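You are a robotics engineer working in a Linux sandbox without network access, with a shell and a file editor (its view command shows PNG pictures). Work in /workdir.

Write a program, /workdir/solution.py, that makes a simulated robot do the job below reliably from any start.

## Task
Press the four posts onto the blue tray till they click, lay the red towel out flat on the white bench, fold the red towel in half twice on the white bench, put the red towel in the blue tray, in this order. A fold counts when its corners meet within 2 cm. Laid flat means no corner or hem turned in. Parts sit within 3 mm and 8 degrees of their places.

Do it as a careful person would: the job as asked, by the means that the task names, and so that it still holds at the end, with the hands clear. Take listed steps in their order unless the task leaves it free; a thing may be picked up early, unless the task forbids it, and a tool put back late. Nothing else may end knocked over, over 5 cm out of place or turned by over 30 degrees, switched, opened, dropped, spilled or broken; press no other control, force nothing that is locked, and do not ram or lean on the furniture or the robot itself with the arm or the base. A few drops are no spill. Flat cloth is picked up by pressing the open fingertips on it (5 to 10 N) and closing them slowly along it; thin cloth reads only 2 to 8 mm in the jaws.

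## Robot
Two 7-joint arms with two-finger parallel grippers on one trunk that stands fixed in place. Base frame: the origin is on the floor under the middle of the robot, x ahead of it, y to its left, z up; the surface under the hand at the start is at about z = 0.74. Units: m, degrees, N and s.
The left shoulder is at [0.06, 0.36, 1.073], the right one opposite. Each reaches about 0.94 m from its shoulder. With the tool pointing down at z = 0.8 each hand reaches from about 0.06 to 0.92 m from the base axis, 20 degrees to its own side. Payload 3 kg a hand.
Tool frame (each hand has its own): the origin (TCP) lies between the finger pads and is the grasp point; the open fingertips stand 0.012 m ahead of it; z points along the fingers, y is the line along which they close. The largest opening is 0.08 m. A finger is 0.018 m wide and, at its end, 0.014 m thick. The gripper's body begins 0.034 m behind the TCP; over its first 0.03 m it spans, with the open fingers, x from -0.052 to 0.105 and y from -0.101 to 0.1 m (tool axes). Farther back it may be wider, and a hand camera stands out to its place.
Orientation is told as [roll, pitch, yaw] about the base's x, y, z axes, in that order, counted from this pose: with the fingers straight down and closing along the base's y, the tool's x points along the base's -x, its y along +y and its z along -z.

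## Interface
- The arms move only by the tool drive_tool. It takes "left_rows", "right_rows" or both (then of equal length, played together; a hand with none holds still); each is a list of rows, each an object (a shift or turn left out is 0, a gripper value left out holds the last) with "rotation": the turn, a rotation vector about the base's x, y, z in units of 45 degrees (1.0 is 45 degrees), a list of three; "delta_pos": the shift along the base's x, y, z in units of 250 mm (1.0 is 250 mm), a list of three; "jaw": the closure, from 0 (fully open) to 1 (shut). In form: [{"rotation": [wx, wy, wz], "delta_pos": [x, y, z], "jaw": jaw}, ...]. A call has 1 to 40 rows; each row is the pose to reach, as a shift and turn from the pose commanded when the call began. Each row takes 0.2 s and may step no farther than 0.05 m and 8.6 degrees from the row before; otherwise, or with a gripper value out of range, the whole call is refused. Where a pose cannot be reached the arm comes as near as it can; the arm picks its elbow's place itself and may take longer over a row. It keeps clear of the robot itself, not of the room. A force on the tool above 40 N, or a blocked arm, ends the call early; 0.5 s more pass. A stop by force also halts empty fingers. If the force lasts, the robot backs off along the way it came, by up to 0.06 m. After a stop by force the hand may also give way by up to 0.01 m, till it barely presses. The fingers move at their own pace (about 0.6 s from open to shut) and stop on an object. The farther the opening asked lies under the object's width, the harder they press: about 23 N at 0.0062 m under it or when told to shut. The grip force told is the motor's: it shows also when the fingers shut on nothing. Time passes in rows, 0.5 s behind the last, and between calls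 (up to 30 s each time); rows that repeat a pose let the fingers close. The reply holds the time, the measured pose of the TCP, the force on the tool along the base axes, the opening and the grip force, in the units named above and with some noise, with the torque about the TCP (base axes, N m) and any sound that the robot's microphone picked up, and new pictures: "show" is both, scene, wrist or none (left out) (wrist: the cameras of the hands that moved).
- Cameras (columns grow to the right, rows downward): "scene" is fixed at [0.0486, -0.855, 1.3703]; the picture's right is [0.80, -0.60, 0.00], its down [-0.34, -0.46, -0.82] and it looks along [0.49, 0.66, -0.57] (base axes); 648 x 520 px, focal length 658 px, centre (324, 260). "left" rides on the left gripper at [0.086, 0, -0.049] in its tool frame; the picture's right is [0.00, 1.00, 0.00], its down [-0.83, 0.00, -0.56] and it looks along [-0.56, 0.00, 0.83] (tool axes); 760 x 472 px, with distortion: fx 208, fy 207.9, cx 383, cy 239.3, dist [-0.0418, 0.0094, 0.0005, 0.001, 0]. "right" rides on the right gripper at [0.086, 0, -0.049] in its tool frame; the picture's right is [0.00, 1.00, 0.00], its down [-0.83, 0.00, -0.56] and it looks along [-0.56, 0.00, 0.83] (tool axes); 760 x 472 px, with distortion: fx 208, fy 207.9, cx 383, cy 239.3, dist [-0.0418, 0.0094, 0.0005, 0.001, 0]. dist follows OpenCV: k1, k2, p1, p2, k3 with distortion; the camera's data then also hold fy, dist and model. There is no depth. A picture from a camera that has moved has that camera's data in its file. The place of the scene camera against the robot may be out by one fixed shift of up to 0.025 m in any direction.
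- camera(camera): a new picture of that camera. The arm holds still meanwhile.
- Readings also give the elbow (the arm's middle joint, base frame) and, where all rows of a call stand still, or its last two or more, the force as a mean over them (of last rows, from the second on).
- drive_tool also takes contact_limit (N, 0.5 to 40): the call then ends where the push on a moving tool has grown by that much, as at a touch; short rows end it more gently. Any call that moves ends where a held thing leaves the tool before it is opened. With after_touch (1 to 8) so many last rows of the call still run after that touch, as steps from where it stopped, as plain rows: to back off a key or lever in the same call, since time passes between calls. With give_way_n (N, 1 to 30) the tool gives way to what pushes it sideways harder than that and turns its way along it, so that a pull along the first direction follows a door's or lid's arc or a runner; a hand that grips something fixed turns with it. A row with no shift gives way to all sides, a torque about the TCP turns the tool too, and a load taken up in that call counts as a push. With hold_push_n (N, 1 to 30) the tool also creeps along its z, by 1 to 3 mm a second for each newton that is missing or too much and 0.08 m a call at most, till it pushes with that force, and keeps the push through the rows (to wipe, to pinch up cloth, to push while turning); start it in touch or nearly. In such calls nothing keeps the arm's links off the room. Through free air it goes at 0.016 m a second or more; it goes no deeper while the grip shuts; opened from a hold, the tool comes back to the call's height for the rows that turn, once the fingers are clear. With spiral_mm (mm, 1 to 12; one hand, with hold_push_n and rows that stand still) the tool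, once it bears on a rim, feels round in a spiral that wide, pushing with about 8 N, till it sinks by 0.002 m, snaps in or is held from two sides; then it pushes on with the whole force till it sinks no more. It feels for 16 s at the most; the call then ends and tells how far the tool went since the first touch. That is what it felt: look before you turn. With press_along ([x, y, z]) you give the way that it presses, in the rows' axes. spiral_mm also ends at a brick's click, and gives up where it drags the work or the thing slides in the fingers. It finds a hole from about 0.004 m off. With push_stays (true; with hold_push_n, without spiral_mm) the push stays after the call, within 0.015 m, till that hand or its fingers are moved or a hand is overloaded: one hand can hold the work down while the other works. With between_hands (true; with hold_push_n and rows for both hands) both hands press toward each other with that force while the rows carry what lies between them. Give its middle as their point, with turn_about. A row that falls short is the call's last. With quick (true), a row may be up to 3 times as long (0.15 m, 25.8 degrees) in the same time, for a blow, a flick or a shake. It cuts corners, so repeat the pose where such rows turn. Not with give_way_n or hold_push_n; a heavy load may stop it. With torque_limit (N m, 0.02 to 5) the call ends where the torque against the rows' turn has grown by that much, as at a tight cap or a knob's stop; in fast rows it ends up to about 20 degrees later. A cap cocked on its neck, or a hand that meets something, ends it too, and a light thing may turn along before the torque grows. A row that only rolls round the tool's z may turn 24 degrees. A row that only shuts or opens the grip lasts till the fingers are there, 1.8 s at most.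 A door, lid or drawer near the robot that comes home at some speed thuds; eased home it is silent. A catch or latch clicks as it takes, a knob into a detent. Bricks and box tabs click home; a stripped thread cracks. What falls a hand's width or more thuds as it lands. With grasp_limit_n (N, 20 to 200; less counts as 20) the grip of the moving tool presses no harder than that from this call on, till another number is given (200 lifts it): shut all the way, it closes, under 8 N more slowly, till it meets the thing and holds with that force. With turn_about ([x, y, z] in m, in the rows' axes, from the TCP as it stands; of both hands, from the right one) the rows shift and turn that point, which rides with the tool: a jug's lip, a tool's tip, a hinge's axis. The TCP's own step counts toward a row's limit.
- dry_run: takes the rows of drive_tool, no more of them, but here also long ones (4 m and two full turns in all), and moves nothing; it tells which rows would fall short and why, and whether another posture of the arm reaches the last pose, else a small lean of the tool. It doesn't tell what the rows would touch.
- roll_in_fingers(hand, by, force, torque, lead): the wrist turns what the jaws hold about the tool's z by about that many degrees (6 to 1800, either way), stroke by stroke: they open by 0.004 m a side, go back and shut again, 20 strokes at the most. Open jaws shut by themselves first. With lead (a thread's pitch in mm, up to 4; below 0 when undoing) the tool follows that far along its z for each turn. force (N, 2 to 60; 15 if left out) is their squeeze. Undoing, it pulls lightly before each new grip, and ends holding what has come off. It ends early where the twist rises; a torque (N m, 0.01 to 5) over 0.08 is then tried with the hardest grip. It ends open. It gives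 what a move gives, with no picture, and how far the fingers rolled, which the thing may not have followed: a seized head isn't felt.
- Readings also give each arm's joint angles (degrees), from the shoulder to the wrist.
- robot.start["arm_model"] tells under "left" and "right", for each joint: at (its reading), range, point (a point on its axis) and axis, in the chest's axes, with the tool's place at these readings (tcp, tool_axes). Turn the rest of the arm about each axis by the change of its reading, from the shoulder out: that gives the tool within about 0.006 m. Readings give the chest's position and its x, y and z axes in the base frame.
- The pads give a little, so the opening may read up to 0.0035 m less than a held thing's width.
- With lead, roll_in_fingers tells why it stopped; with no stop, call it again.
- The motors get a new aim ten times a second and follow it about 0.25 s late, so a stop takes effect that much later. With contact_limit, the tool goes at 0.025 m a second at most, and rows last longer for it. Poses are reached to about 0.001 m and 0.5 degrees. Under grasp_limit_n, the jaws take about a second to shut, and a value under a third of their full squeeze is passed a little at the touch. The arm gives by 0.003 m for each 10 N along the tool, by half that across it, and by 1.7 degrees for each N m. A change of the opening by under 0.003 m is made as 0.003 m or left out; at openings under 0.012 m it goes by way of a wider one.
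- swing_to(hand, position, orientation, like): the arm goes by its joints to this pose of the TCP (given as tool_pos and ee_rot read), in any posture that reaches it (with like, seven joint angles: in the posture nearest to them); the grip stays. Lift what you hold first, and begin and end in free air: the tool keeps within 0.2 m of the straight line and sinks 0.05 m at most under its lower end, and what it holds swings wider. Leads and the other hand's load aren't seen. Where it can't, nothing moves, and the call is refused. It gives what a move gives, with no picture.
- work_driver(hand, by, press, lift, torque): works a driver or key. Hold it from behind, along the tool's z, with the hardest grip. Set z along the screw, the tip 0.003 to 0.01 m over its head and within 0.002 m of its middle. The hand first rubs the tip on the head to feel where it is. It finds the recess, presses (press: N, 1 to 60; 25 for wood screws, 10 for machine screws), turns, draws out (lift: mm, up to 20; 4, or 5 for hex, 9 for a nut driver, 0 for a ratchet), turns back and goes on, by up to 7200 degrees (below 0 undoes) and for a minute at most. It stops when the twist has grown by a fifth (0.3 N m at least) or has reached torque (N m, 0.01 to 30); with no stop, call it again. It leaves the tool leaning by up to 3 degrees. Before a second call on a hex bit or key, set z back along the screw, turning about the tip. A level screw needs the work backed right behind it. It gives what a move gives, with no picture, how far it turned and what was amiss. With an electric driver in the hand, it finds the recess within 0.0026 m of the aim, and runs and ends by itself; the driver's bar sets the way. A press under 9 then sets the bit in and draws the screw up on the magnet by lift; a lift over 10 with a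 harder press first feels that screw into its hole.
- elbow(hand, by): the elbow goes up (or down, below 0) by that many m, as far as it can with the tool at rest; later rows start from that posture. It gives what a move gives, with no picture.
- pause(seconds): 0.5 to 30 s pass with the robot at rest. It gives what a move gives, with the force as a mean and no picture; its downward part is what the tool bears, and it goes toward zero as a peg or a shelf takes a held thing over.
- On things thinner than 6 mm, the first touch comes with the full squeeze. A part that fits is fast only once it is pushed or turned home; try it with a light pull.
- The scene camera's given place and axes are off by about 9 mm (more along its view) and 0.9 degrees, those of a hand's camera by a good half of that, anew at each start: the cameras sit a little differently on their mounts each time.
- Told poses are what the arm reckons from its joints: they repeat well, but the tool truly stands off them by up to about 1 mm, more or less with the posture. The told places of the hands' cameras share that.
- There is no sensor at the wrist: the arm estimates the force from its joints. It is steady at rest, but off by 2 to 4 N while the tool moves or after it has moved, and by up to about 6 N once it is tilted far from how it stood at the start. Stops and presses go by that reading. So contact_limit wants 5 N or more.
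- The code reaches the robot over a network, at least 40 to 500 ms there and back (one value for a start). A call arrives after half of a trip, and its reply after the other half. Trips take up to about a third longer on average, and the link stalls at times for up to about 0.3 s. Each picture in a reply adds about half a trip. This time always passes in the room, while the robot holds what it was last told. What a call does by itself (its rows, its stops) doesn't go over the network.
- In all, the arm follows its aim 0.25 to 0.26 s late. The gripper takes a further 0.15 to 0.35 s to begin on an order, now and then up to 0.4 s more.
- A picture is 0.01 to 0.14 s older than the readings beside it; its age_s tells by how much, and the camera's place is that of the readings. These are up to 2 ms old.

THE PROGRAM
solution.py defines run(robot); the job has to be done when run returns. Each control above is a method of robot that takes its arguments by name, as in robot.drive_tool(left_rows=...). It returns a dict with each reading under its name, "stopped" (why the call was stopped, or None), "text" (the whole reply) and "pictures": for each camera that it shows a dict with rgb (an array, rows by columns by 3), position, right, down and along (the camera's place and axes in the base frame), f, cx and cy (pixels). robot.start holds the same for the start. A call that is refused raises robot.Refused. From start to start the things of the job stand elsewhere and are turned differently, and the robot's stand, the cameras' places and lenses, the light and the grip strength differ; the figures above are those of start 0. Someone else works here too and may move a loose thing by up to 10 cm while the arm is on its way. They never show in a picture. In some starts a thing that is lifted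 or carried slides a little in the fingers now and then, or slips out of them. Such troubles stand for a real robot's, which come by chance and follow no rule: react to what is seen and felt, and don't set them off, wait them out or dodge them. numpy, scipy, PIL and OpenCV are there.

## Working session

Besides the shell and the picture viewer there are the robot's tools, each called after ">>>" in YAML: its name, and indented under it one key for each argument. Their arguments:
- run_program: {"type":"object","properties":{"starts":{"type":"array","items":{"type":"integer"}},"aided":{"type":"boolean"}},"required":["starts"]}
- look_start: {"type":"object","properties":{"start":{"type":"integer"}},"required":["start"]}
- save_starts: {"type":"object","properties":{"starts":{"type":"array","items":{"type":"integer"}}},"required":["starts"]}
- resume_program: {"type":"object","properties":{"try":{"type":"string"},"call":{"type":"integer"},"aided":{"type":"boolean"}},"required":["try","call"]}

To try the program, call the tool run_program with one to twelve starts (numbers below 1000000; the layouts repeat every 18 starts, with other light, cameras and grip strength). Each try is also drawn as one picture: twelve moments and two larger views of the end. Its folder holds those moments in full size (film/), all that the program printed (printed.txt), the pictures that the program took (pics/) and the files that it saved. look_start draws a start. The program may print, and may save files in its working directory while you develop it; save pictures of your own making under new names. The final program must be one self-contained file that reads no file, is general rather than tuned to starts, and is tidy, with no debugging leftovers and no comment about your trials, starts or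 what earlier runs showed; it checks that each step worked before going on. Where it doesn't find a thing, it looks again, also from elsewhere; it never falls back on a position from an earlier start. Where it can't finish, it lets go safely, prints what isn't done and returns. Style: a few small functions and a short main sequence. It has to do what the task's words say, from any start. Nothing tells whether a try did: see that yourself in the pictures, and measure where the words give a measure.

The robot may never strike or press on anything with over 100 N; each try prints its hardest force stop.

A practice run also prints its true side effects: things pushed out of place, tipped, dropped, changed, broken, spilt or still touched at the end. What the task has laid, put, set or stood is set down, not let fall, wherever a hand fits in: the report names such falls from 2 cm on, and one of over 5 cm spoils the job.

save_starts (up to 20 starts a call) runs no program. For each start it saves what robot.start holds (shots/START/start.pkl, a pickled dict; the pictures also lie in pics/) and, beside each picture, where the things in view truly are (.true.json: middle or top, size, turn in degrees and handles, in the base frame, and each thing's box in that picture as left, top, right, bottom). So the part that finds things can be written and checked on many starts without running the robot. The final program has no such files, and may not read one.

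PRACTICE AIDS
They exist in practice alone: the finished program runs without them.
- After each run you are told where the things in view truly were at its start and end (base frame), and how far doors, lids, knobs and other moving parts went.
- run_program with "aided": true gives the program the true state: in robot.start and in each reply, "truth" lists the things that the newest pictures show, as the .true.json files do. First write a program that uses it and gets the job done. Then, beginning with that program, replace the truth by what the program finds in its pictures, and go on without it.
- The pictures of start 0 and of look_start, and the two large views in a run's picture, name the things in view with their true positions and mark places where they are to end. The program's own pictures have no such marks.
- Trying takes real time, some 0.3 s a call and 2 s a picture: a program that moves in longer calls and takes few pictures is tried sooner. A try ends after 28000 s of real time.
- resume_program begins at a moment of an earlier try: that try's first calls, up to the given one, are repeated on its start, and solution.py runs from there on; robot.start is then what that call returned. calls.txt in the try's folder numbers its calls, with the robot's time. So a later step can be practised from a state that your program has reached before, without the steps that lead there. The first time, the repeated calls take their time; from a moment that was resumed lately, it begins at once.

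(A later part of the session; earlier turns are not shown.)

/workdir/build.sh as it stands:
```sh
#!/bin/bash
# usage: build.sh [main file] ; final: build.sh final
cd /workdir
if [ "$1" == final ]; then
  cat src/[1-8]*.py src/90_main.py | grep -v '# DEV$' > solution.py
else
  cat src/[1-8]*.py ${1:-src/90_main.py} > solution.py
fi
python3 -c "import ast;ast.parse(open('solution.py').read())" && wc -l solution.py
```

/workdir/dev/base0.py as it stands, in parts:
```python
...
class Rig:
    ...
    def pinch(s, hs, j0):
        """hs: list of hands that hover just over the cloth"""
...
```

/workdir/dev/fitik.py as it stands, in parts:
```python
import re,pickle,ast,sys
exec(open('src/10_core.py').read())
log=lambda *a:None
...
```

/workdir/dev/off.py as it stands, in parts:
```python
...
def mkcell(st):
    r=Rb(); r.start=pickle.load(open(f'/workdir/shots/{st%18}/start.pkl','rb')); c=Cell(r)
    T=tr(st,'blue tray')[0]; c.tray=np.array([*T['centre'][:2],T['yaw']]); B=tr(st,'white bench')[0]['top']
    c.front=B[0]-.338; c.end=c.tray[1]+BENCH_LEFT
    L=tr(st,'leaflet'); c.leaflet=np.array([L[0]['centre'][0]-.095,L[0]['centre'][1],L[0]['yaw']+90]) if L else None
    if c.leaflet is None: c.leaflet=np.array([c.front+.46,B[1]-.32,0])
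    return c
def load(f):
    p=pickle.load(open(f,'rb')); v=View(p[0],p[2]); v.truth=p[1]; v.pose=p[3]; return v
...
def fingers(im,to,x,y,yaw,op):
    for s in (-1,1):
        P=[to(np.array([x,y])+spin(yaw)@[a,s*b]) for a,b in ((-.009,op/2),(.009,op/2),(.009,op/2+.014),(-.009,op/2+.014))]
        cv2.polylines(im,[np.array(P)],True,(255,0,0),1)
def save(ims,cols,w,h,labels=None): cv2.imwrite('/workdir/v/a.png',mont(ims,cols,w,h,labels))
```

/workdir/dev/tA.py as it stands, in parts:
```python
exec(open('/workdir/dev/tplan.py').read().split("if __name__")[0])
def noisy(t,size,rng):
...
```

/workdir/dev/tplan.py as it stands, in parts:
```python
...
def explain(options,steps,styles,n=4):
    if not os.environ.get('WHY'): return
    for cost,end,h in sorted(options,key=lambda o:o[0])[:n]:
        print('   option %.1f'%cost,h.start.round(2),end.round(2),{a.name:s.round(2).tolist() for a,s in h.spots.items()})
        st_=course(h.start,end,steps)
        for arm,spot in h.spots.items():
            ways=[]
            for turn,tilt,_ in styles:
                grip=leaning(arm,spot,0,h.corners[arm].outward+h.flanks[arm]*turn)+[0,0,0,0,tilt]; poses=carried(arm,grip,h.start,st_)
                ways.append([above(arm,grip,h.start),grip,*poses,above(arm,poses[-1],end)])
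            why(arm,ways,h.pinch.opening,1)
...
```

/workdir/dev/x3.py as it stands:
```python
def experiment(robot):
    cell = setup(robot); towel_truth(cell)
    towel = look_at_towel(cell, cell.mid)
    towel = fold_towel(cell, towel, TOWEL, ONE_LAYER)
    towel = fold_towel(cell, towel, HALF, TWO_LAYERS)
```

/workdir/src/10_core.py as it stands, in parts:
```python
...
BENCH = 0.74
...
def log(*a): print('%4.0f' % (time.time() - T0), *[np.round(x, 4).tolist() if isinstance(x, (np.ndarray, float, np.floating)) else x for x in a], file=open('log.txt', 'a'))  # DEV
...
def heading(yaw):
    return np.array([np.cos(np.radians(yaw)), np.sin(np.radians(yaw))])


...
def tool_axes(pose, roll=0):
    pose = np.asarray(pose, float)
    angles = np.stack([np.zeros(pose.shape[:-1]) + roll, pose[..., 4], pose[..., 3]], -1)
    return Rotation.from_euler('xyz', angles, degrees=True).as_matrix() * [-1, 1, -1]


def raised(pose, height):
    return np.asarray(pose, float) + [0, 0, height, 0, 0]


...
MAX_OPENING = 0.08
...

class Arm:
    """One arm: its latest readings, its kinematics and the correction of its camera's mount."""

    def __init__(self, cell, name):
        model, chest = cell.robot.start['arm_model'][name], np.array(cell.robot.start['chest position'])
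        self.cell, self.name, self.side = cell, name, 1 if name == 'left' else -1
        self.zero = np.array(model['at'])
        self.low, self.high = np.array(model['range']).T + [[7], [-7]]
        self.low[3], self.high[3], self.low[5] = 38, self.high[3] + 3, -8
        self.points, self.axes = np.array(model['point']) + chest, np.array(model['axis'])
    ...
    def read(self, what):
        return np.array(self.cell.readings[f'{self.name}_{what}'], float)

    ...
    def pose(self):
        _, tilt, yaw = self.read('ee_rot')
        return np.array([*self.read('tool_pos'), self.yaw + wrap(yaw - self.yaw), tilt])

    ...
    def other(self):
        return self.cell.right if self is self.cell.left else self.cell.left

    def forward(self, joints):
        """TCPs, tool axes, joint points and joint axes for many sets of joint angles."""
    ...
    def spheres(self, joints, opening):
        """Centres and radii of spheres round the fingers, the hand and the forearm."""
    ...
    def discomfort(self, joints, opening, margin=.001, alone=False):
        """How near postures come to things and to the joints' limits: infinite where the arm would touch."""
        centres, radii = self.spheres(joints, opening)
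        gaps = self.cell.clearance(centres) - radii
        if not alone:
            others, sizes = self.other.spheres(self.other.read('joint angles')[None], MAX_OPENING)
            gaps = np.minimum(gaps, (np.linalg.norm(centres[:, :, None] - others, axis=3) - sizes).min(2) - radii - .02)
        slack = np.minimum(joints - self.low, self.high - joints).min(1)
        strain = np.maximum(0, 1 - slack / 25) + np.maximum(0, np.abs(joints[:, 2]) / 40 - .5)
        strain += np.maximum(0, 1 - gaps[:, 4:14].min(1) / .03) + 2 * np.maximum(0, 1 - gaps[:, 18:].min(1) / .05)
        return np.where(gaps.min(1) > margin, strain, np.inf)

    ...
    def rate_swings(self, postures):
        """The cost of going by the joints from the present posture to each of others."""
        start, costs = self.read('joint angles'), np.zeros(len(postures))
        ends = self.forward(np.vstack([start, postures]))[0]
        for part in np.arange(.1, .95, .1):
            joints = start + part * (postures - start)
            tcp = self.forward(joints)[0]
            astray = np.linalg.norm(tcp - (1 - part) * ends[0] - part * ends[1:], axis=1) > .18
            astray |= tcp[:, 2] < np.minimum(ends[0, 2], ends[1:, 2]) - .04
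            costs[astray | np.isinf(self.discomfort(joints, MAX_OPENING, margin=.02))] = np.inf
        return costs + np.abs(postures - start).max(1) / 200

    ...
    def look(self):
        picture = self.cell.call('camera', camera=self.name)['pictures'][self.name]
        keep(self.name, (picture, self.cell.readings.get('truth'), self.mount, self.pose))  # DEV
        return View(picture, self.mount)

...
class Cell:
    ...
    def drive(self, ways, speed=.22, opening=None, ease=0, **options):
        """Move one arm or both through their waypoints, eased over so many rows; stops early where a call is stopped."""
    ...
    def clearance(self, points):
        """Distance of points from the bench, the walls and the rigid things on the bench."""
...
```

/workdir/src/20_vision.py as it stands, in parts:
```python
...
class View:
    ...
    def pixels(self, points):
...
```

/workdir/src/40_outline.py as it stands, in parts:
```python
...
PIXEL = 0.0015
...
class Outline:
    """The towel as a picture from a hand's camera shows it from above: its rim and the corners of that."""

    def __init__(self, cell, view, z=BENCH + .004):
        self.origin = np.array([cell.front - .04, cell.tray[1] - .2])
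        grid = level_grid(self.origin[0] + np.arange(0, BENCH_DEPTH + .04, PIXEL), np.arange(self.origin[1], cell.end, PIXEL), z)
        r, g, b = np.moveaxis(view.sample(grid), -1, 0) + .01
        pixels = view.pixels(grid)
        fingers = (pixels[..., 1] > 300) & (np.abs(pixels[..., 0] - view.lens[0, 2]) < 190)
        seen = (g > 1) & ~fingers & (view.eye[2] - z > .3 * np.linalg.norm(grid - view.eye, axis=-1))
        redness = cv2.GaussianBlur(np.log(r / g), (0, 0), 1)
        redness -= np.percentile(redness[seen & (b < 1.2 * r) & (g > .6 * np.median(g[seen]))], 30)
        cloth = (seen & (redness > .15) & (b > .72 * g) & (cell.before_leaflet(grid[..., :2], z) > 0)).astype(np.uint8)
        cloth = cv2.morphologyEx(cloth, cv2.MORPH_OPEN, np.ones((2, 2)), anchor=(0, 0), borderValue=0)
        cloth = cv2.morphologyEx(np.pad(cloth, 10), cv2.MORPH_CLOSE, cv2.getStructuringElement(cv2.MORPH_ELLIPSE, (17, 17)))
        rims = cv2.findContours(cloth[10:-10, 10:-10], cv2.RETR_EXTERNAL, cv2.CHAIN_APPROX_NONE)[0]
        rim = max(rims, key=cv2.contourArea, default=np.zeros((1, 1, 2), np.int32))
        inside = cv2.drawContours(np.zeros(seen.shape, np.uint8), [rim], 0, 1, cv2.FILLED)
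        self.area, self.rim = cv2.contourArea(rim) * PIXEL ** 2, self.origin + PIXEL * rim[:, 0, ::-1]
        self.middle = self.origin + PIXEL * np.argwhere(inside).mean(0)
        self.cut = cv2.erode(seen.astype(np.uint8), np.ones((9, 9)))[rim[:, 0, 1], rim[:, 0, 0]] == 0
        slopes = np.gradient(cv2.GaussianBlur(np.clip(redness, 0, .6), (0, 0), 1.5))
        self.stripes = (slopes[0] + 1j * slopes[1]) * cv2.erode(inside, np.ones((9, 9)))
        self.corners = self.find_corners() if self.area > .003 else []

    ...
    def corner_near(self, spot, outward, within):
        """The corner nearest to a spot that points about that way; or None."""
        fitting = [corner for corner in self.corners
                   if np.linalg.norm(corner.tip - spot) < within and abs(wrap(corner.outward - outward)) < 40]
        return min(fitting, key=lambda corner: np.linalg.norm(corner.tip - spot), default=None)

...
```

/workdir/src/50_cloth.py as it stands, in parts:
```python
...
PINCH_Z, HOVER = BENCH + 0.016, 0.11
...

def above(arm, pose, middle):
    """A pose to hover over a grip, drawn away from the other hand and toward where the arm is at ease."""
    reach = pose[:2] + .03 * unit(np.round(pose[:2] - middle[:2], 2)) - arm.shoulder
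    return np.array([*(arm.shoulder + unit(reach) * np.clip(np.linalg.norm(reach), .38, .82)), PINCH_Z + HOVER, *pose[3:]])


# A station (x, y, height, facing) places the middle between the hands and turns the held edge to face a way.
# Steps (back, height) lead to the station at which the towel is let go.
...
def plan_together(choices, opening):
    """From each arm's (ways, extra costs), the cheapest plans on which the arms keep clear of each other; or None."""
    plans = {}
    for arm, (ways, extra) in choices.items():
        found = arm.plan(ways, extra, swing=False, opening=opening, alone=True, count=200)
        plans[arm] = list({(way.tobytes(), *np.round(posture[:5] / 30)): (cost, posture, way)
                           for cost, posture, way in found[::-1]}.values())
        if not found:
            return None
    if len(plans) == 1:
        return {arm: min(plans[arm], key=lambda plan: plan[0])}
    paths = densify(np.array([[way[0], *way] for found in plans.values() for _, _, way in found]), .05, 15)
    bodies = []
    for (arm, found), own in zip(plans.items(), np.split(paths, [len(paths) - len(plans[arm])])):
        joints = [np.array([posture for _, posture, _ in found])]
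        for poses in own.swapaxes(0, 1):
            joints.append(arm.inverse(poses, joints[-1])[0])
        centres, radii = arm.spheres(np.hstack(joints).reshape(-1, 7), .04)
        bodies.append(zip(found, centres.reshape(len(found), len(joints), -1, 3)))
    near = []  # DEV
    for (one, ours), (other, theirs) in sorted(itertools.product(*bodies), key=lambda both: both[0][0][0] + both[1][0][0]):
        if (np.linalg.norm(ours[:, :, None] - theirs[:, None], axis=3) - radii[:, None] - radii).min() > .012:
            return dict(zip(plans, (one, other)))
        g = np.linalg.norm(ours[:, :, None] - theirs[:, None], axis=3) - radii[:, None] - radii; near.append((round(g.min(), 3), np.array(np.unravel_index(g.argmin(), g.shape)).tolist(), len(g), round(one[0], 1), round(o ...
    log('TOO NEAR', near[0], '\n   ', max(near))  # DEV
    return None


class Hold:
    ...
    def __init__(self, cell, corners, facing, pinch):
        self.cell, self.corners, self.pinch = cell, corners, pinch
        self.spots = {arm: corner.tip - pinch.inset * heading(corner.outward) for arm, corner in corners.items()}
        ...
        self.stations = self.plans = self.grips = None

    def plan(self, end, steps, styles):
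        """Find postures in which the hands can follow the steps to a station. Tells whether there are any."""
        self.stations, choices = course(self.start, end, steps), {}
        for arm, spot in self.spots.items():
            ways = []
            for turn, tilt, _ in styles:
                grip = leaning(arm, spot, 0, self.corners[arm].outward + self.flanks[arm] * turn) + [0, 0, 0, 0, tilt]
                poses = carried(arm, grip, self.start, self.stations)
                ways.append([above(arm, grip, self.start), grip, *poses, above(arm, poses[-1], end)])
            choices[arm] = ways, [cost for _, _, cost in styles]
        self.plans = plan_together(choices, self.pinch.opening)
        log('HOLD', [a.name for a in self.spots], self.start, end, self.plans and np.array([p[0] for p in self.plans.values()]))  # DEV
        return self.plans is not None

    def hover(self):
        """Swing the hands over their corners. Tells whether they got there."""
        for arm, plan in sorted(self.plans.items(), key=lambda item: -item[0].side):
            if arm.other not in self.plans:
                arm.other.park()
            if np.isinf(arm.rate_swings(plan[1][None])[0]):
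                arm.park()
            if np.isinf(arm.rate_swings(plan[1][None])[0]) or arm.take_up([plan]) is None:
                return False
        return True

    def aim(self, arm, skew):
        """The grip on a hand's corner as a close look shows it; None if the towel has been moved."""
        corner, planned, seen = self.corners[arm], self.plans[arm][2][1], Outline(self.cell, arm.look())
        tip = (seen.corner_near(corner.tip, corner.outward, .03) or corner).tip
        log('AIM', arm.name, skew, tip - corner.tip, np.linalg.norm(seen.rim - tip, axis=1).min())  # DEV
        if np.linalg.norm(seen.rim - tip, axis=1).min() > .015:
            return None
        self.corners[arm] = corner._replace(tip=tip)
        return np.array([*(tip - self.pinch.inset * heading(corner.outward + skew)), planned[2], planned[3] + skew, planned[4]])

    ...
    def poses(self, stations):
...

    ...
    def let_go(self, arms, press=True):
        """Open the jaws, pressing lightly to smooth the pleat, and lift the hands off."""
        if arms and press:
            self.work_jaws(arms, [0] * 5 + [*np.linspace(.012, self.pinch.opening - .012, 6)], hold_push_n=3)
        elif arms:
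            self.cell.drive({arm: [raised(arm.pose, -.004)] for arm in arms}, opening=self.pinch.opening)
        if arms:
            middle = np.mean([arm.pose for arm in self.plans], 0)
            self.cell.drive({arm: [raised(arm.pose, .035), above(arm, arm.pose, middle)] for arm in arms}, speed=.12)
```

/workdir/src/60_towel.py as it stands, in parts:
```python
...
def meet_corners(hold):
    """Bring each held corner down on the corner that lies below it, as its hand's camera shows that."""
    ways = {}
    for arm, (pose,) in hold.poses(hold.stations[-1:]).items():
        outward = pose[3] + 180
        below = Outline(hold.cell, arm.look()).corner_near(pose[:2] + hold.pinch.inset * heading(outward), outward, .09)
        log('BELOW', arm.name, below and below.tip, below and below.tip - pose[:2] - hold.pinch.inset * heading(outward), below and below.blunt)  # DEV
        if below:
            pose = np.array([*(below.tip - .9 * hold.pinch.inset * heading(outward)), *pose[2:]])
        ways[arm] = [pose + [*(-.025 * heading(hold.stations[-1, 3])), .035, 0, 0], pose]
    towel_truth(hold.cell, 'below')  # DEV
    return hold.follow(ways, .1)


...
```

>>> resume_program:
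  try: "011_start1"
  call: 161
  aided: true

```text
start 1: the program ran to its end; ended at 348 s after 11 calls; force stops 0; side effects: none; picture: runs/034_start1/film.png
truly, at the start (base frame, m): blue tray middle [0.63, -0.227, 0.755], turned 88.0 degrees; yellow post middle [0.491, 0.0, 0.75], turned -133.0 degrees; yellow post middle [0.749, 0.073, 0.75], turned 139.0 degrees; yellow post middle [0.622, 0.064, 0.75], turned -41.0 degrees; yellow post middle [0.4, -0.058, 0.75], turned 81.0 degrees; red towel middle [0.621, 0.287, 0.761], its own corners [[0.538, 0.173, 0.741], [0.605, 0.211, 0.742], [0.756, 0.262, 0.741], [0.588, 0.446, 0.741]], 24% lying open; white bench top [0.693, 0.17, 0.74], turned 90.0 degrees; towel tray top [0.63, -0.227, 0.745], turned 88.0 degrees; leaflet middle [0.914, -0.182, 0.873], turned -89.0 degrees
truly, at the end (base frame, m): blue tray middle [0.631, -0.226, 0.755], turned 88.0 degrees; yellow post middle [0.782, -0.344, 0.784], turned -139.0 degrees; yellow post middle [0.474, -0.336, 0.784], turned 48.0 degrees; yellow post middle [0.48, -0.108, 0.784], turned 119.0 degrees; yellow post middle [0.788, -0.116, 0.784], turned 138.0 degrees; red towel middle [0.595, 0.249, 0.741], its own corners [[0.762, 0.512, 0.747], [0.416, 0.498, 0.745], [0.423, -0.009, 0.749], [0.772, 0.007, 0.741]], 97% lying open; white bench top [0.693, 0.17, 0.74], turned 90.0 degrees; towel tray top [0.631, -0.226, 0.745], turned 88.0 degrees
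FAILED
```

```bash
cd /workdir && cut -c1-250 runs/034_start1/log.txt | tail -50
```

```text
   1 TOWEL  [[0.762, 0.512, 0.747], [0.416, 0.498, 0.745], [0.423, -0.009, 0.749], [0.772, 0.007, 0.741]] 0.97 0.752 {}
   1 plan left 60 53 53 53 0.0669 q [3.0, 34.0, 9.0, 70.0, -0.0, 101.0, 11.0]
   3   t 327.0 left [0.6795, 0.249, 1.0577, -0.1, 24.9] F [0.0, 0.1, -1.1] w 0.036 0.0 q [3.0, 34.0, 8.0, 70.0, 0.0, 101.0, 11.0]
   4 kept 1 left
   4 TOWEL seen [[0.762, 0.512, 0.747], [0.416, 0.498, 0.745], [0.423, -0.009, 0.749], [0.772, 0.007, 0.741]] 0.97 0.752 {}
   4 RECT [0.3415, 0.4949, 0.3415, 0.5066] 0.9926 [0.002, 0.0034, 0.0092, 0.0063]
   5 plan right 120 36 36 36 0.8955 q [37.0, 59.0, -11.0, 61.0, -8.0, 48.0, -124.0]
   5 plan left 120 73 37 37 1.803 q [19.0, 13.0, 25.0, 139.0, -11.0, 30.0, 92.0]
   5 HOLD ['right', 'left'] [0.5978, 0.0181, 0.0, 271.0061] [0.4685, 0.2265, 0.0, 165.0] [3.0918, 1.803]
  10   t 331.0 left [0.4127, 0.0151, 0.8658, 40.2, 0.0] F [0.7, 0.2, -0.7] w 0.036 0.1 q [21.0, 13.0, 22.0, 139.0, -9.0, 30.0, 91.0]
  10 plan left 60 53 53 53 0.3938 q [-2.0, 34.0, 15.0, 70.0, -3.0, 101.0, 13.0]
  13   t 333.8 left [0.6801, 0.2532, 1.057, -359.8, 25.2] F [-0.6, -1.7, -1.3] w 0.036 0.0 q [-3.0, 35.0, 17.0, 70.0, -4.0, 101.0, 13.0]
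  14 kept 2 left
  14 TOWEL seen [[0.762, 0.512, 0.747], [0.416, 0.498, 0.745], [0.423, -0.009, 0.749], [0.772, 0.007, 0.741]] 0.97 0.752 {}
  14 RECT [0.3424, 0.4946, 0.3418, 0.5058] 0.9921 [0.0026, 0.003, 0.008, 0.0066]
  15 plan right 120 36 35 35 0.8838 q [37.0, 59.0, -11.0, 62.0, -8.0, 47.0, -124.0]
  15 plan left 120 72 35 35 1.8062 q [19.0, 13.0, 24.0, 139.0, -10.0, 30.0, 93.0]
  15 HOLD ['right', 'left'] [0.5979, 0.0182, 0.0, 271.0067] [0.4685, 0.2265, 0.0, 165.0] [3.0919, 1.8062]
  20   t 337.7 left [0.4126, 0.015, 0.8656, 41.6, -0.1] F [1.3, -0.3, -0.6] w 0.036 0.0 q [21.0, 13.0, 22.0, 139.0, -10.0, 30.0, 93.0]
  20 plan left 60 53 53 53 0.4017 q [-2.0, 34.0, 15.0, 70.0, -3.0, 101.0, 13.0]
  23   t 340.7 left [0.6799, 0.2529, 1.0568, -360.0, 24.9] F [-0.2, -0.7, -0.3] w 0.036 0.1 q [-2.0, 34.0, 15.0, 70.0, -4.0, 101.0, 13.0]
  25 kept 3 left
  25 TOWEL seen [[0.762, 0.512, 0.747], [0.416, 0.498, 0.745], [0.423, -0.009, 0.749], [0.772, 0.007, 0.741]] 0.97 0.752 {}
  25 RECT [0.3427, 0.4946, 0.3419, 0.5053] 0.9934 [0.001, 0.0031, 0.0071, 0.0058]
  25 plan right 120 35 34 34 0.8568 q [37.0, 59.0, -11.0, 62.0, -8.0, 47.0, -125.0]
  25 plan left 120 72 36 36 1.8122 q [19.0, 13.0, 24.0, 139.0, -10.0, 30.0, 94.0]
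  26 HOLD ['right', 'left'] [0.5975, 0.0184, 0.0, 271.0727] [0.4685, 0.2265, 0.0, 165.0] [3.0874, 1.8122]
  30   t 344.6 left [0.4123, 0.015, 0.8664, 41.8, -0.2] F [1.0, -0.3, -1.3] w 0.036 0.0 q [23.0, 12.0, 21.0, 139.0, -9.0, 30.0, 93.0]
  30 plan left 60 53 53 53 0.4013 q [-2.0, 34.0, 15.0, 70.0, -3.0, 101.0, 13.0]
  34   t 347.5 left [0.6798, 0.2537, 1.057, -360.0, 25.0] F [1.4, 0.0, -0.8] w 0.036 0.1 q [-3.0, 34.0, 16.0, 70.0, -4.0, 101.0, 13.0]
  36 kept 4 left
  36 TOWEL seen [[0.762, 0.512, 0.747], [0.416, 0.498, 0.745], [0.423, -0.009, 0.749], [0.772, 0.007, 0.741]] 0.97 0.752 {}
  36 Traceback (most recent call last):
  File "solution.py", line 1263, in run
    try: experiment(robot)
         ~~~~~~~~~~^^^^^^^
  File "solution.py", line 1273, in experiment
    towel = fold_towel(cell, towel, HALF, TWO_LAYERS)
  File "solution.py", line 1225, in fold_towel
    corners = towel.as_rectangle(size, .035)
              ^^^^^^^^^^^^^^^^^^
AttributeError: 'NoneType' object has no attribute 'as_rectangle'
```

```bash
cd /workdir && cat > /tmp/t.py <<'EOF'
exec(open('/workdir/dev/off.py').read())
c=mkcell(1); c.fitted=[0,1,2,3]
c.readings['left_joint angles']=[21.0, 13.0, 22.0, 139.0, -9.0, 30.0, 91.0]
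home=np.array([.42,c.tray[1]-.05,1.05,0,15]); q0=c.right.plan([[home]],swing=False)[0][1]; print(q0.round())
for q1 in ([37.0, 59.0, -11.0, 61.0, -8.0, 48.0, -124.0],):
  q1=np.array(q1); ends=c.right.forward(np.vstack([q0,q1]))[0]; print(ends)
  for part in np.arange(.1,1.01,.1):
    j=(q0+part*(q1-q0))[None]; tcp=c.right.forward(j)[0]; ce,r=c.right.spheres(j,.08); g=c.clearance(ce)-r
    o,s=c.left.spheres(c.left.read('joint angles')[None],.08); G=np.linalg.norm(ce[:,:,None]-o,axis=3)-s-r[:,None]
    print(part.round(1),tcp.round(2),np.linalg.norm(tcp-(1-part)*ends[0]-part*ends[1]).round(2),g.min().round(3),G.min().round(3),np.unravel_index(G.argmin(),G.shape)[1:])
EOF
python3 /tmp/t.py; grep -n "right" runs/034_start1/calls.txt | tail -3 | cut -c1-200
```

```text
[ 21. -21.  -9. 142.   0.  74.  13.]
[[ 0.42   -0.277   1.05  ]
 [ 0.7836  0.0253  0.8726]]
0.1 [[ 0.47 -0.26  1.05]] 0.03 0.074 0.119 (np.int64(13), np.int64(22))
0.2 [[ 0.53 -0.24  1.05]] 0.06 0.075 0.115 (np.int64(13), np.int64(22))
0.3 [[ 0.58 -0.22  1.05]] 0.07 0.076 0.109 (np.int64(24), np.int64(22))
0.4 [[ 0.62 -0.19  1.03]] 0.09 0.077 0.092 (np.int64(24), np.int64(22))
0.5 [[ 0.67 -0.16  1.02]] 0.09 0.079 0.077 (np.int64(24), np.int64(22))
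0.6 [[ 0.7  -0.12  1.  ]] 0.09 0.082 0.065 (np.int64(24), np.int64(22))
0.7 [[ 0.73 -0.09  0.97]] 0.08 0.085 0.054 (np.int64(26), np.int64(22))
0.8 [[ 0.76 -0.05  0.94]] 0.06 0.088 0.029 (np.int64(26), np.int64(22))
0.9 [[ 0.77 -0.01  0.91]] 0.03 0.09 0.009 (np.int64(26), np.int64(22))
1.0 [[0.78 0.03 0.87]] 0.0 0.072 -0.007 (np.int64(27), np.int64(22))
```

```bash
cd /workdir && python3 - <<'EOF'
s=open('src/10_core.py').read()
s=s.replace("""            gaps = np.minimum(gaps, (np.linalg.norm(centres[:, :, None] - others, axis=3) - sizes).min(2) - radii - .02)
""","""            gaps = np.where(gap_between(centres, others, radii)[:, None] > 0, gaps, 0)
""").replace("others, sizes = self.other.spheres(self.other.read('joint angles')[None], MAX_OPENING)","others = self.other.spheres(self.other.read('joint angles')[None], MAX_OPENING)[0]")
s=s.replace('''class Arm:
''','''def gap_between(ours, theirs, radii):
    """The least gap between the spheres of two arms. The links count slimmer here, for the robot guards them itself."""
    radii = np.minimum(radii, .07)
    return (np.linalg.norm(ours[:, :, None] - theirs[:, None], axis=3) - radii[:, None] - radii).min((1, 2)) - .012


class Arm:
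''')
open('src/10_core.py','w').write(s)
s=open('src/50_cloth.py').read()
s=s.replace("if (np.linalg.norm(ours[:, :, None] - theirs[:, None], axis=3) - radii[:, None] - radii).min() > .012:","if gap_between(ours, theirs, radii).min() > 0:")
s=s.replace("""    def aim(self, arm, skew):""","""    def rehearse(self):
        rows = {}
        for arm, (_, _, way) in self.plans.items():
            place, axes = arm.origin
            turns = Rotation.from_matrix(tool_axes(way[1:]) @ axes.T).as_rotvec(degrees=True) / 45
            rows[f'{arm.name}_rows'] = [{'delta_pos': s.tolist(), 'rotation': t.tolist()} for s, t in zip((way[1:, :3] - place) / .25, turns)]
        r = self.cell.robot.dry_run(**rows); log('DRY', {k: v for k, v in r.items() if not k.startswith(('left_', 'right_', 'chest', 'truth'))})

    def aim(self, arm, skew):""")
s=s.replace("""                return False
        return True

    def rehearse""","""                return False
        self.rehearse()
        return True

    def rehearse""")
open('src/50_cloth.py','w').write(s)
EOF
cat dev/x_base.py dev/x3.py > /tmp/m.py; ./build.sh /tmp/m.py; python3 dev/tA.py 1 2 7
```

```text
1288 solution.py
 1 f0.35 y-0.23 180 | 0.40 0.25 180>0.40 0.23 180 [0.6, 2.0] | 0.58 -0.02 273>0.47 0.23 165 [0.3, 3.2] | 0.54 0.05 257>0.48 0.14 180 [1.0, 1.4] 2s
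 1 f0.35 y-0.23   0 | 0.66 0.29  13>0.74 0.27   0 [0.3, 0.8] | 0.57 0.04 271>0.47 0.23 165 [0.9, 2.9] | 0.54 0.06 257>0.48 0.14 180 [1.0, 1.5] 2s
 2 f0.25 y0.02 180 | 0.40 0.52 173>0.30 0.46 180 [0.6, 0.3] | 0.45 0.24 -92>0.58 0.36 -45 [2.8, 1.2] | none
 2 f0.25 y0.02   0 | 0.66 0.48 -10>0.64 0.49   0 [3.7, 0.0] | 0.47 0.27 -91>0.58 0.36 -45 [2.5, 1.2] | none
 7 f0.46 y-0.24 180 | 0.49 0.23 184>0.50 0.21 180 [1.0, 1.5] | 0.66 -0.02 268>0.50 0.14 180 [2.3, 1.7] | 0.60 -0.01 267>0.52 0.11 180 [1.0, 1.9] 2s
 7 f0.46 y-0.24   0 | 0.66 0.25   4>0.82 0.21   0 [1.7, 0.0] | 0.67 -0.02 271>0.50 0.14 180 [2.1, 2.9] | 0.61 -0.03 269>0.52 0.11 180 [0.8, 2.6] 3s
```

>>> resume_program:
  try: "011_start1"
  call: 161
  aided: true

```text
start 1: the program ran to its end; ended at 371 s after 26 calls; force stops 0; side effects: none; picture: runs/035_start1/film.png
truly, at the start (base frame, m): blue tray middle [0.63, -0.227, 0.755], turned 88.0 degrees; yellow post middle [0.491, 0.0, 0.75], turned -133.0 degrees; yellow post middle [0.749, 0.073, 0.75], turned 139.0 degrees; yellow post middle [0.622, 0.064, 0.75], turned -41.0 degrees; yellow post middle [0.4, -0.058, 0.75], turned 81.0 degrees; red towel middle [0.621, 0.287, 0.761], its own corners [[0.538, 0.173, 0.741], [0.605, 0.211, 0.742], [0.756, 0.262, 0.741], [0.588, 0.446, 0.741]], 24% lying open; white bench top [0.693, 0.17, 0.74], turned 90.0 degrees; towel tray top [0.63, -0.227, 0.745], turned 88.0 degrees; leaflet middle [0.914, -0.182, 0.873], turned -89.0 degrees
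truly, at the end (base frame, m): blue tray middle [0.631, -0.226, 0.755], turned 88.0 degrees; yellow post middle [0.782, -0.344, 0.784], turned -139.0 degrees; yellow post middle [0.474, -0.336, 0.784], turned 48.0 degrees; yellow post middle [0.48, -0.108, 0.784], turned 119.0 degrees; yellow post middle [0.788, -0.116, 0.784], turned 138.0 degrees; red towel middle [0.595, 0.249, 0.741], its own corners [[0.762, 0.512, 0.747], [0.416, 0.498, 0.745], [0.423, -0.009, 0.749], [0.772, 0.007, 0.741]], 97% lying open; white bench top [0.693, 0.17, 0.74], turned 90.0 degrees; towel tray top [0.631, -0.226, 0.745], turned 88.0 degrees
FAILED
```

```bash
cd /workdir && cut -c1-330 runs/035_start1/log.txt | head -120
```

```text
   1 TOWEL  [[0.762, 0.512, 0.747], [0.416, 0.498, 0.745], [0.423, -0.009, 0.749], [0.772, 0.007, 0.741]] 0.97 0.752 {}
   1 plan left 60 53 53 53 0.0669 q [3.0, 34.0, 9.0, 70.0, -0.0, 101.0, 11.0]
   3   t 327.0 left [0.6796, 0.2494, 1.0576, -0.1, 24.9] F [0.2, 0.0, -0.7] w 0.036 0.0 q [3.0, 34.0, 9.0, 70.0, -0.0, 101.0, 11.0]
   4 kept 1 left
   4 TOWEL seen [[0.762, 0.512, 0.747], [0.416, 0.498, 0.745], [0.423, -0.009, 0.749], [0.772, 0.007, 0.741]] 0.97 0.752 {}
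   4 RECT [0.3422, 0.4945, 0.3417, 0.5062] 0.993 [0.0005, 0.0039, 0.0076, 0.0061]
   5 plan right 120 36 36 36 0.8956 q [37.0, 59.0, -11.0, 61.0, -8.0, 48.0, -124.0]
   5 plan left 120 72 35 35 1.8138 q [19.0, 13.0, 25.0, 139.0, -10.0, 30.0, 93.0]
   5 HOLD ['right', 'left'] [0.5976, 0.0185, 0.0, 270.8912] [0.4685, 0.2265, 0.0, 165.0] [1.2985, 2.6723]
  10   t 330.7 left [0.4122, 0.016, 0.8657, 16.0, -0.1] F [1.1, 0.8, -0.2] w 0.036 0.1 q [29.0, 12.0, 15.0, 139.0, -6.0, 30.0, 65.0]
  15   t 334.4 right [0.7832, 0.0212, 0.8659, 160.9, 19.5] F [-1.3, -0.2, -0.4] w 0.0364 0.1 q [20.0, 61.0, 18.0, 60.0, -38.0, 53.0, -112.0]
  16 DRY {'stopped': None, 'text': 'every row is in reach', 'every row is in reach': '', 'pictures': {}}
  17 kept 2 right
  17 AIM right 0 [0.0, 0.0] 0.2396
  19 kept 3 left
  19 AIM left 0 [-0.0045, -0.0043] 0.0013
  19 plan right 15 14 14 13 0.5993 q [1.0, -21.0, 10.0, 141.0, 6.0, 74.0, 7.0]
  24   t 338.7 right [0.4198, -0.277, 1.0493, 0.1, 15.1] F [-0.4, -0.3, -0.6] w 0.0364 0.1 q [2.0, -21.0, 9.0, 142.0, 6.0, 74.0, 7.0]
  24 plan left 60 53 53 53 0.3568 q [2.0, 34.0, 9.0, 70.0, -0.0, 101.0, 11.0]
  29   t 342.2 left [0.6794, 0.2523, 1.0572, -359.9, 24.9] F [1.9, -2.9, -2.8] w 0.036 0.0 q [3.0, 33.0, 7.0, 71.0, 0.0, 101.0, 11.0]
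  30 kept 4 left
  30 TOWEL seen [[0.762, 0.512, 0.747], [0.416, 0.498, 0.745], [0.423, -0.009, 0.749], [0.772, 0.007, 0.741]] 0.97 0.752 {}
  30 RECT [0.3421, 0.4948, 0.3425, 0.5053] 0.9933 [0.0016, 0.0033, 0.0078, 0.0078]
  30 plan right 120 36 35 35 0.8908 q [37.0, 59.0, -11.0, 62.0, -8.0, 47.0, -124.0]
  30 plan left 120 72 36 36 1.8232 q [19.0, 13.0, 24.0, 139.0, -10.0, 30.0, 94.0]
  31 HOLD ['right', 'left'] [0.598, 0.0188, 0.0, 271.1891] [0.4685, 0.2265, 0.0, 165.0] [1.3028, 2.6847]
  34   t 345.8 left [0.4126, 0.0143, 0.8658, 16.6, -0.3] F [0.8, 0.0, 0.6] w 0.036 0.2 q [30.0, 12.0, 14.0, 139.0, -6.0, 29.0, 66.0]
  38   t 349.4 right [0.7842, 0.0222, 0.8664, 161.3, 20.2] F [-0.2, -0.5, 0.1] w 0.0364 0.0 q [19.0, 61.0, 19.0, 60.0, -40.0, 52.0, -112.0]
  39 DRY {'stopped': None, 'text': 'every row is in reach', 'every row is in reach': '', 'pictures': {}}
  40 kept 5 right
  40 AIM right 0 [0.0, 0.0] 0.2399
  42 kept 6 left
  42 AIM left 0 [-0.0048, -0.0026] 0.0007
  42 plan right 15 14 14 12 0.5963 q [1.0, -21.0, 10.0, 141.0, 6.0, 74.0, 7.0]
  47   t 353.9 right [0.4202, -0.2772, 1.0494, 0.0, 14.9] F [0.1, -1.2, -0.2] w 0.0364 0.1 q [2.0, -21.0, 9.0, 142.0, 6.0, 74.0, 8.0]
  47 plan left 60 53 53 53 0.3582 q [2.0, 34.0, 9.0, 70.0, -0.0, 101.0, 11.0]
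  50   t 356.6 left [0.6798, 0.2529, 1.057, -359.9, 25.1] F [0.6, -0.1, -1.1] w 0.036 0.1 q [4.0, 34.0, 6.0, 70.0, 1.0, 101.0, 10.0]
  52 kept 7 left
  52 TOWEL seen [[0.762, 0.512, 0.747], [0.416, 0.498, 0.745], [0.423, -0.009, 0.749], [0.772, 0.007, 0.741]] 0.97 0.752 {}
  52 RECT [0.3422, 0.4948, 0.342, 0.5055] 0.9935 [0.0014, 0.0041, 0.0059, 0.0063]
  52 plan right 120 36 35 35 0.8634 q [37.0, 59.0, -11.0, 62.0, -8.0, 47.0, -124.0]
  52 plan left 120 72 36 36 1.8181 q [19.0, 13.0, 24.0, 139.0, -10.0, 30.0, 94.0]
  52 HOLD ['right', 'left'] [0.5975, 0.0187, 0.0, 270.9521] [0.4685, 0.2265, 0.0, 165.0] [1.3052, 2.6818]
  57   t 360.3 left [0.412, 0.0156, 0.8658, 17.3, 0.0] F [0.4, 0.3, -1.9] w 0.036 0.0 q [28.0, 12.0, 16.0, 139.0, -6.0, 30.0, 66.0]
  61   t 363.9 right [0.783, 0.021, 0.8654, 161.8, 20.0] F [-1.0, -1.1, 0.9] w 0.0364 0.0 q [19.0, 60.0, 19.0, 60.0, -40.0, 52.0, -112.0]
  62 DRY {'stopped': None, 'text': 'every row is in reach', 'every row is in reach': '', 'pictures': {}}
  63 kept 8 right
  63 AIM right 0 [0.0, 0.0] 0.2377
  65 kept 9 left
  65 AIM left 0 [-0.0041, -0.0035] 0.001
  65 plan right 15 14 14 12 0.5993 q [1.0, -21.0, 10.0, 141.0, 6.0, 74.0, 7.0]
  69   t 368.2 right [0.4202, -0.2772, 1.0503, -0.1, 15.0] F [-1.1, 0.3, 0.0] w 0.0364 0.1 q [2.0, -21.0, 8.0, 142.0, 6.0, 74.0, 8.0]
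  69 plan left 60 53 53 53 0.3569 q [2.0, 34.0, 9.0, 70.0, -0.0, 101.0, 11.0]
  73   t 371.0 left [0.6797, 0.2534, 1.058, -359.8, 25.0] F [0.5, 0.7, -1.5] w 0.036 0.1 q [3.0, 34.0, 8.0, 70.0, 0.0, 101.0, 11.0]
  74 kept 10 left
  74 TOWEL seen [[0.762, 0.512, 0.747], [0.416, 0.498, 0.745], [0.423, -0.009, 0.749], [0.772, 0.007, 0.741]] 0.97 0.752 {}
  74 Traceback (most recent call last):
  File "solution.py", line 1278, in run
    try: experiment(robot)
         ~~~~~~~~~~^^^^^^^
  File "solution.py", line 1288, in experiment
    towel = fold_towel(cell, towel, HALF, TWO_LAYERS)
  File "solution.py", line 1240, in fold_towel
    corners = towel.as_rectangle(size, .035)
              ^^^^^^^^^^^^^^^^^^
AttributeError: 'NoneType' object has no attribute 'as_rectangle'
```

```bash
cd /workdir && cat dev/tout.py dev/wrist.py; python3 - <<'EOF'
exec(open('/workdir/dev/off.py').read())
ims=[]
for f in ('p002_right','p003_left'):
    v=load(f'runs/035_start1/{f}.pkl'); ims.append(v.picture['rgb'][...,::-1].copy())
save(ims,2,760,472)
EOF
```

```text
exec(open('/workdir/dev/off.py').read())
import re
def draw(f,half=(.27,.36),px=.0014,mount=None):
    st=int(re.search(r'start(\d+)',f).group(1)); cell=mkcell(st); cell.end=tr(st,'white bench')[0]['top'][1]+.615
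    v=load(f); t=time.time(); o=Outline(cell,v); t=time.time()-t
    im,to=rect(v,o.middle,half,px,.744); marks(im,to,v)
    cv2.polylines(im,[np.array([to(p) for p in o.rim])],True,(0,255,255) if not o.cut.any() else (255,0,255),1)
    for c in o.corners:
        cv2.line(im,to(c.tip),to(c.tip+.025*heading(c.outward)),(0,0,0),1); cv2.putText(im,'%.2f'%c.merit,to(c.tip+.035*heading(c.outward)+[0,.02]),0,.45,(0,90,0),1)
    return im,'%s a%.2f'%(f[5:-9].replace('_start','s'),o.area/.175)
if __name__=='__main__':
    R=[draw(f) for f in sys.argv[2:]]
    save([r[0] for r in R],int(sys.argv[1]),R[0][0].shape[1],R[0][0].shape[0],[r[1] for r in R])
exec(open('/workdir/dev/off.py').read())
fs=sorted(glob.glob(sys.argv[1]))
ims=[cv2.cvtColor(pickle.load(open(f,'rb'))[0]['rgb'],cv2.COLOR_RGB2BGR)[90:330,230:540] for f in fs]
save(ims,4,400,310,[f[-14:] for f in fs])
```

View /workdir/v/a.png

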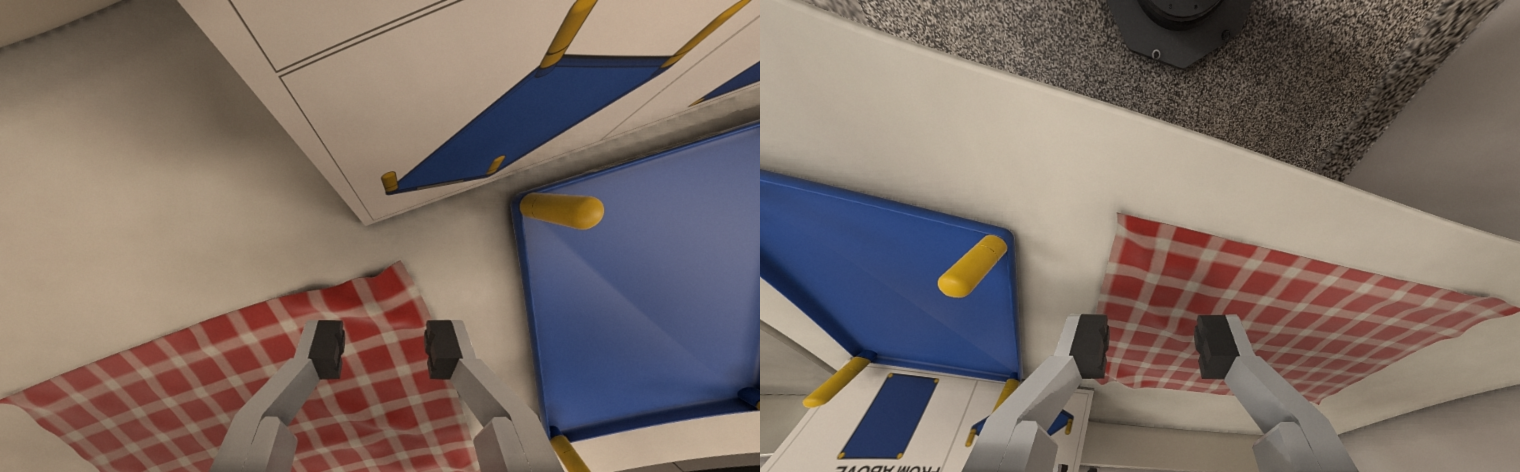

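```bash
cd /workdir && python3 - <<'EOF'
s=open('src/40_outline.py').read()
s=s.replace("def __init__(self, cell, view, z=BENCH + .004):","def __init__(self, cell, view, near=None, z=BENCH + .004):")
s=s.replace("(pixels[..., 1] > 300)","(pixels[..., 1] > 308)")
s=s.replace("""        rim = max(rims, key=cv2.contourArea, default=np.zeros((1, 1, 2), np.int32))
""","""        if near is not None:
            rims = [rim for rim in rims if cv2.pointPolygonTest(rim, (near - self.origin)[::-1] / PIXEL, True) > -.06 / PIXEL]
        rim = max(rims, key=cv2.contourArea, default=np.zeros((1, 1, 2), np.int32))
""")
s=s.replace("self.area > .003 else []","self.area > .001 else []")
open('src/40_outline.py','w').write(s)
s=open('src/50_cloth.py').read()
a=s.index('def above'); b=s.index('# A station')
s=s[:a]+'''def above(pose):
    """A pose to hover over a grip, drawn back along the fingers."""
    return raised(pose, HOVER) + [*(HOVER * np.tan(np.radians(pose[4])) * heading(pose[3])), 0, 0, 0]


'''+s[b:]
s=s.replace("[above(arm, grip, self.start), grip, *poses, above(arm, poses[-1], end)]","[above(grip), grip, *poses, above(poses[-1])]")
s=s.replace("""        corner, planned, seen = self.corners[arm], self.plans[arm][2][1], Outline(self.cell, arm.look())
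""","""        corner, planned = self.corners[arm], self.plans[arm][2][1]
        seen = Outline(self.cell, arm.look(), corner.tip)
""")
s=s.replace("""            middle = np.mean([arm.pose for arm in self.plans], 0)
            self.cell.drive({arm: [raised(arm.pose, .035), above(arm, arm.pose, middle)] for arm in arms}, speed=.12)""",
"""            self.cell.drive({arm: [raised(arm.pose, .035), above(arm.pose)] for arm in arms}, speed=.12)""")
open('src/50_cloth.py','w').write(s)
s=open('src/60_towel.py').read()
s=s.replace("""        outward = pose[3] + 180
        below = Outline(hold.cell, arm.look()).corner_near(pose[:2] + hold.pinch.inset * heading(outward), outward, .09)
""","""        outward = hold.corners[arm].outward + hold.stations[-1, 3] - hold.start[3]
        below = Outline(hold.cell, arm.look(), pose[:2]).corner_near(pose[:2] + hold.pinch.inset * heading(outward), outward, .09)
""")
open('src/60_towel.py','w').write(s)
for f in ('dev/tplan.py',):
    s=open(f).read(); s=s.replace("above(arm,grip,h.start)","above(grip)").replace("above(arm,poses[-1],end)","above(poses[-1])"); open(f,'w').write(s)
EOF
cat dev/x_base.py dev/x3.py > /tmp/m.py; ./build.sh /tmp/m.py; python3 dev/tA.py 1 2 7
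```

```text
1289 solution.py
 1 f0.35 y-0.23 180 | 0.40 0.25 180>0.40 0.23 180 [0.6, 3.6] | 0.58 -0.02 273>0.47 0.23 165 [0.3, 3.2] | 0.54 0.05 257>0.48 0.14 180 [1.0, 1.4] 2s
 1 f0.35 y-0.23   0 | 0.66 0.29  13>0.74 0.27   0 [0.3, 0.8] | 0.57 0.04 271>0.47 0.23 165 [0.4, 2.9] | 0.54 0.06 257>0.48 0.14 180 [1.0, 1.5] 2s
 2 f0.25 y0.02 180 | 0.40 0.52 173>0.30 0.46 180 [0.6, 0.6] | 0.45 0.24 -92>0.58 0.36 -45 [2.6, 1.2] | none
 2 f0.25 y0.02   0 | 0.66 0.48 -10>0.64 0.49   0 [3.7, 0.0] | 0.47 0.27 -91>0.58 0.36 -45 [2.4, 1.2] | none
 7 f0.46 y-0.24 180 | 0.49 0.23 184>0.50 0.21 180 [1.0, 1.5] | 0.66 -0.02 268>0.50 0.14 180 [1.8, 3.0] | 0.60 -0.01 267>0.52 0.11 180 [1.0, 1.9] 3s
 7 f0.46 y-0.24   0 | 0.66 0.25   4>0.82 0.21   0 [1.7, 0.0] | 0.67 -0.02 271>0.50 0.14 180 [2.1, 2.9] | 0.61 -0.03 269>0.52 0.11 180 [1.2, 2.2] 3s
```

>>> resume_program:
  try: "011_start1"
  call: 161
  aided: true

```text
start 1: the program ran to its end; ended at 347 s after 11 calls; force stops 0; side effects: none; picture: runs/036_start1/film.png
truly, at the start (base frame, m): blue tray middle [0.63, -0.227, 0.755], turned 88.0 degrees; yellow post middle [0.491, 0.0, 0.75], turned -133.0 degrees; yellow post middle [0.749, 0.073, 0.75], turned 139.0 degrees; yellow post middle [0.622, 0.064, 0.75], turned -41.0 degrees; yellow post middle [0.4, -0.058, 0.75], turned 81.0 degrees; red towel middle [0.621, 0.287, 0.761], its own corners [[0.538, 0.173, 0.741], [0.605, 0.211, 0.742], [0.756, 0.262, 0.741], [0.588, 0.446, 0.741]], 24% lying open; white bench top [0.693, 0.17, 0.74], turned 90.0 degrees; towel tray top [0.63, -0.227, 0.745], turned 88.0 degrees; leaflet middle [0.914, -0.182, 0.873], turned -89.0 degrees
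truly, at the end (base frame, m): blue tray middle [0.631, -0.226, 0.755], turned 88.0 degrees; yellow post middle [0.782, -0.344, 0.784], turned -139.0 degrees; yellow post middle [0.474, -0.336, 0.784], turned 48.0 degrees; yellow post middle [0.48, -0.108, 0.784], turned 119.0 degrees; yellow post middle [0.788, -0.116, 0.784], turned 138.0 degrees; red towel middle [0.595, 0.249, 0.741], its own corners [[0.762, 0.512, 0.747], [0.416, 0.498, 0.745], [0.423, -0.009, 0.749], [0.772, 0.007, 0.741]], 97% lying open; white bench top [0.693, 0.17, 0.74], turned 90.0 degrees; towel tray top [0.631, -0.226, 0.745], turned 88.0 degrees
FAILED
```

```bash
cd /workdir && grep -v "plan \|kept" runs/036_start1/log.txt | cut -c1-260 | head -120
```

```text
   1 TOWEL  [[0.762, 0.512, 0.747], [0.416, 0.498, 0.745], [0.423, -0.009, 0.749], [0.772, 0.007, 0.741]] 0.97 0.752 {}
   3   t 327.0 left [0.6796, 0.2494, 1.0576, -0.1, 24.9] F [0.2, 0.0, -0.7] w 0.036 0.0 q [3.0, 34.0, 9.0, 70.0, -0.0, 101.0, 11.0]
   5 TOWEL seen [[0.762, 0.512, 0.747], [0.416, 0.498, 0.745], [0.423, -0.009, 0.749], [0.772, 0.007, 0.741]] 0.97 0.752 {}
   5 RECT [0.3422, 0.4945, 0.3417, 0.5062] 0.993 [0.0005, 0.0039, 0.0076, 0.0061]
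   6 HOLD ['right', 'left'] [0.5976, 0.0185, 0.0, 270.8912] [0.4685, 0.2265, 0.0, 165.0] [0.5502, 1.8221]
  11   t 330.6 left [0.4425, 0.0154, 0.8653, 41.2, -0.1] F [0.6, 0.5, -0.3] w 0.036 0.1 q [20.0, 16.0, 21.0, 134.0, -11.0, 32.0, 91.0]
  16   t 334.0 left [0.6795, 0.2524, 1.0567, -359.6, 24.9] F [1.9, 0.2, -0.3] w 0.036 0.0 q [-2.0, 34.0, 15.0, 71.0, -3.0, 101.0, 13.0]
  18 TOWEL seen [[0.762, 0.512, 0.747], [0.416, 0.498, 0.745], [0.423, -0.009, 0.749], [0.772, 0.007, 0.741]] 0.97 0.752 {}
  18 RECT [0.3429, 0.4946, 0.3414, 0.507] 0.9924 [0.0015, 0.0031, 0.0079, 0.006]
  18 HOLD ['right', 'left'] [0.5978, 0.0178, 0.0, 270.7982] [0.4685, 0.2265, 0.0, 165.0] [0.5948, 1.8112]
  23   t 337.6 left [0.4423, 0.0141, 0.866, 41.7, -0.1] F [1.2, -1.0, -1.0] w 0.036 0.0 q [18.0, 16.0, 23.0, 134.0, -12.0, 32.0, 92.0]
  26   t 340.3 left [0.6799, 0.2531, 1.0571, -360.3, 24.9] F [1.3, 0.4, -1.7] w 0.036 0.1 q [-3.0, 34.0, 16.0, 70.0, -4.0, 101.0, 13.0]
  27 TOWEL seen [[0.762, 0.512, 0.747], [0.416, 0.498, 0.745], [0.423, -0.009, 0.749], [0.772, 0.007, 0.741]] 0.97 0.752 {}
  27 RECT [0.3444, 0.4927, 0.341, 0.5065] 0.9943 [0.0018, 0.004, 0.0057, 0.0062]
  28 HOLD ['right', 'left'] [0.5971, 0.0185, 0.0, 270.747] [0.4685, 0.2265, 0.0, 165.0] [0.5404, 1.8142]
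  32   t 343.9 left [0.442, 0.0156, 0.8661, 41.8, 0.0] F [0.5, 0.6, 0.0] w 0.036 0.0 q [22.0, 15.0, 19.0, 135.0, -10.0, 32.0, 91.0]
  36   t 346.5 left [0.6798, 0.2528, 1.0566, -359.9, 24.9] F [-1.1, -0.2, -0.8] w 0.036 0.1 q [-3.0, 34.0, 16.0, 70.0, -4.0, 101.0, 13.0]
  37 TOWEL seen [[0.762, 0.512, 0.747], [0.416, 0.498, 0.745], [0.423, -0.009, 0.749], [0.772, 0.007, 0.741]] 0.97 0.752 {}
  37 Traceback (most recent call last):
  File "solution.py", line 1279, in run
    try: experiment(robot)
         ~~~~~~~~~~^^^^^^^
  File "solution.py", line 1289, in experiment
    towel = fold_towel(cell, towel, HALF, TWO_LAYERS)
  File "solution.py", line 1241, in fold_towel
    corners = towel.as_rectangle(size, .035)
              ^^^^^^^^^^^^^^^^^^
AttributeError: 'NoneType' object has no attribute 'as_rectangle'
```

```bash
cd /workdir && sed -i 's/np.isinf(self.discomfort(joints, MAX_OPENING, margin=.02))/np.isinf(self.discomfort(joints, MAX_OPENING, margin=.02, alone=True))/' src/10_core.py && cat dev/x_base.py dev/x3.py > /tmp/m.py; ./build.sh /tmp/m.py
```

```text
1289 solution.py
```

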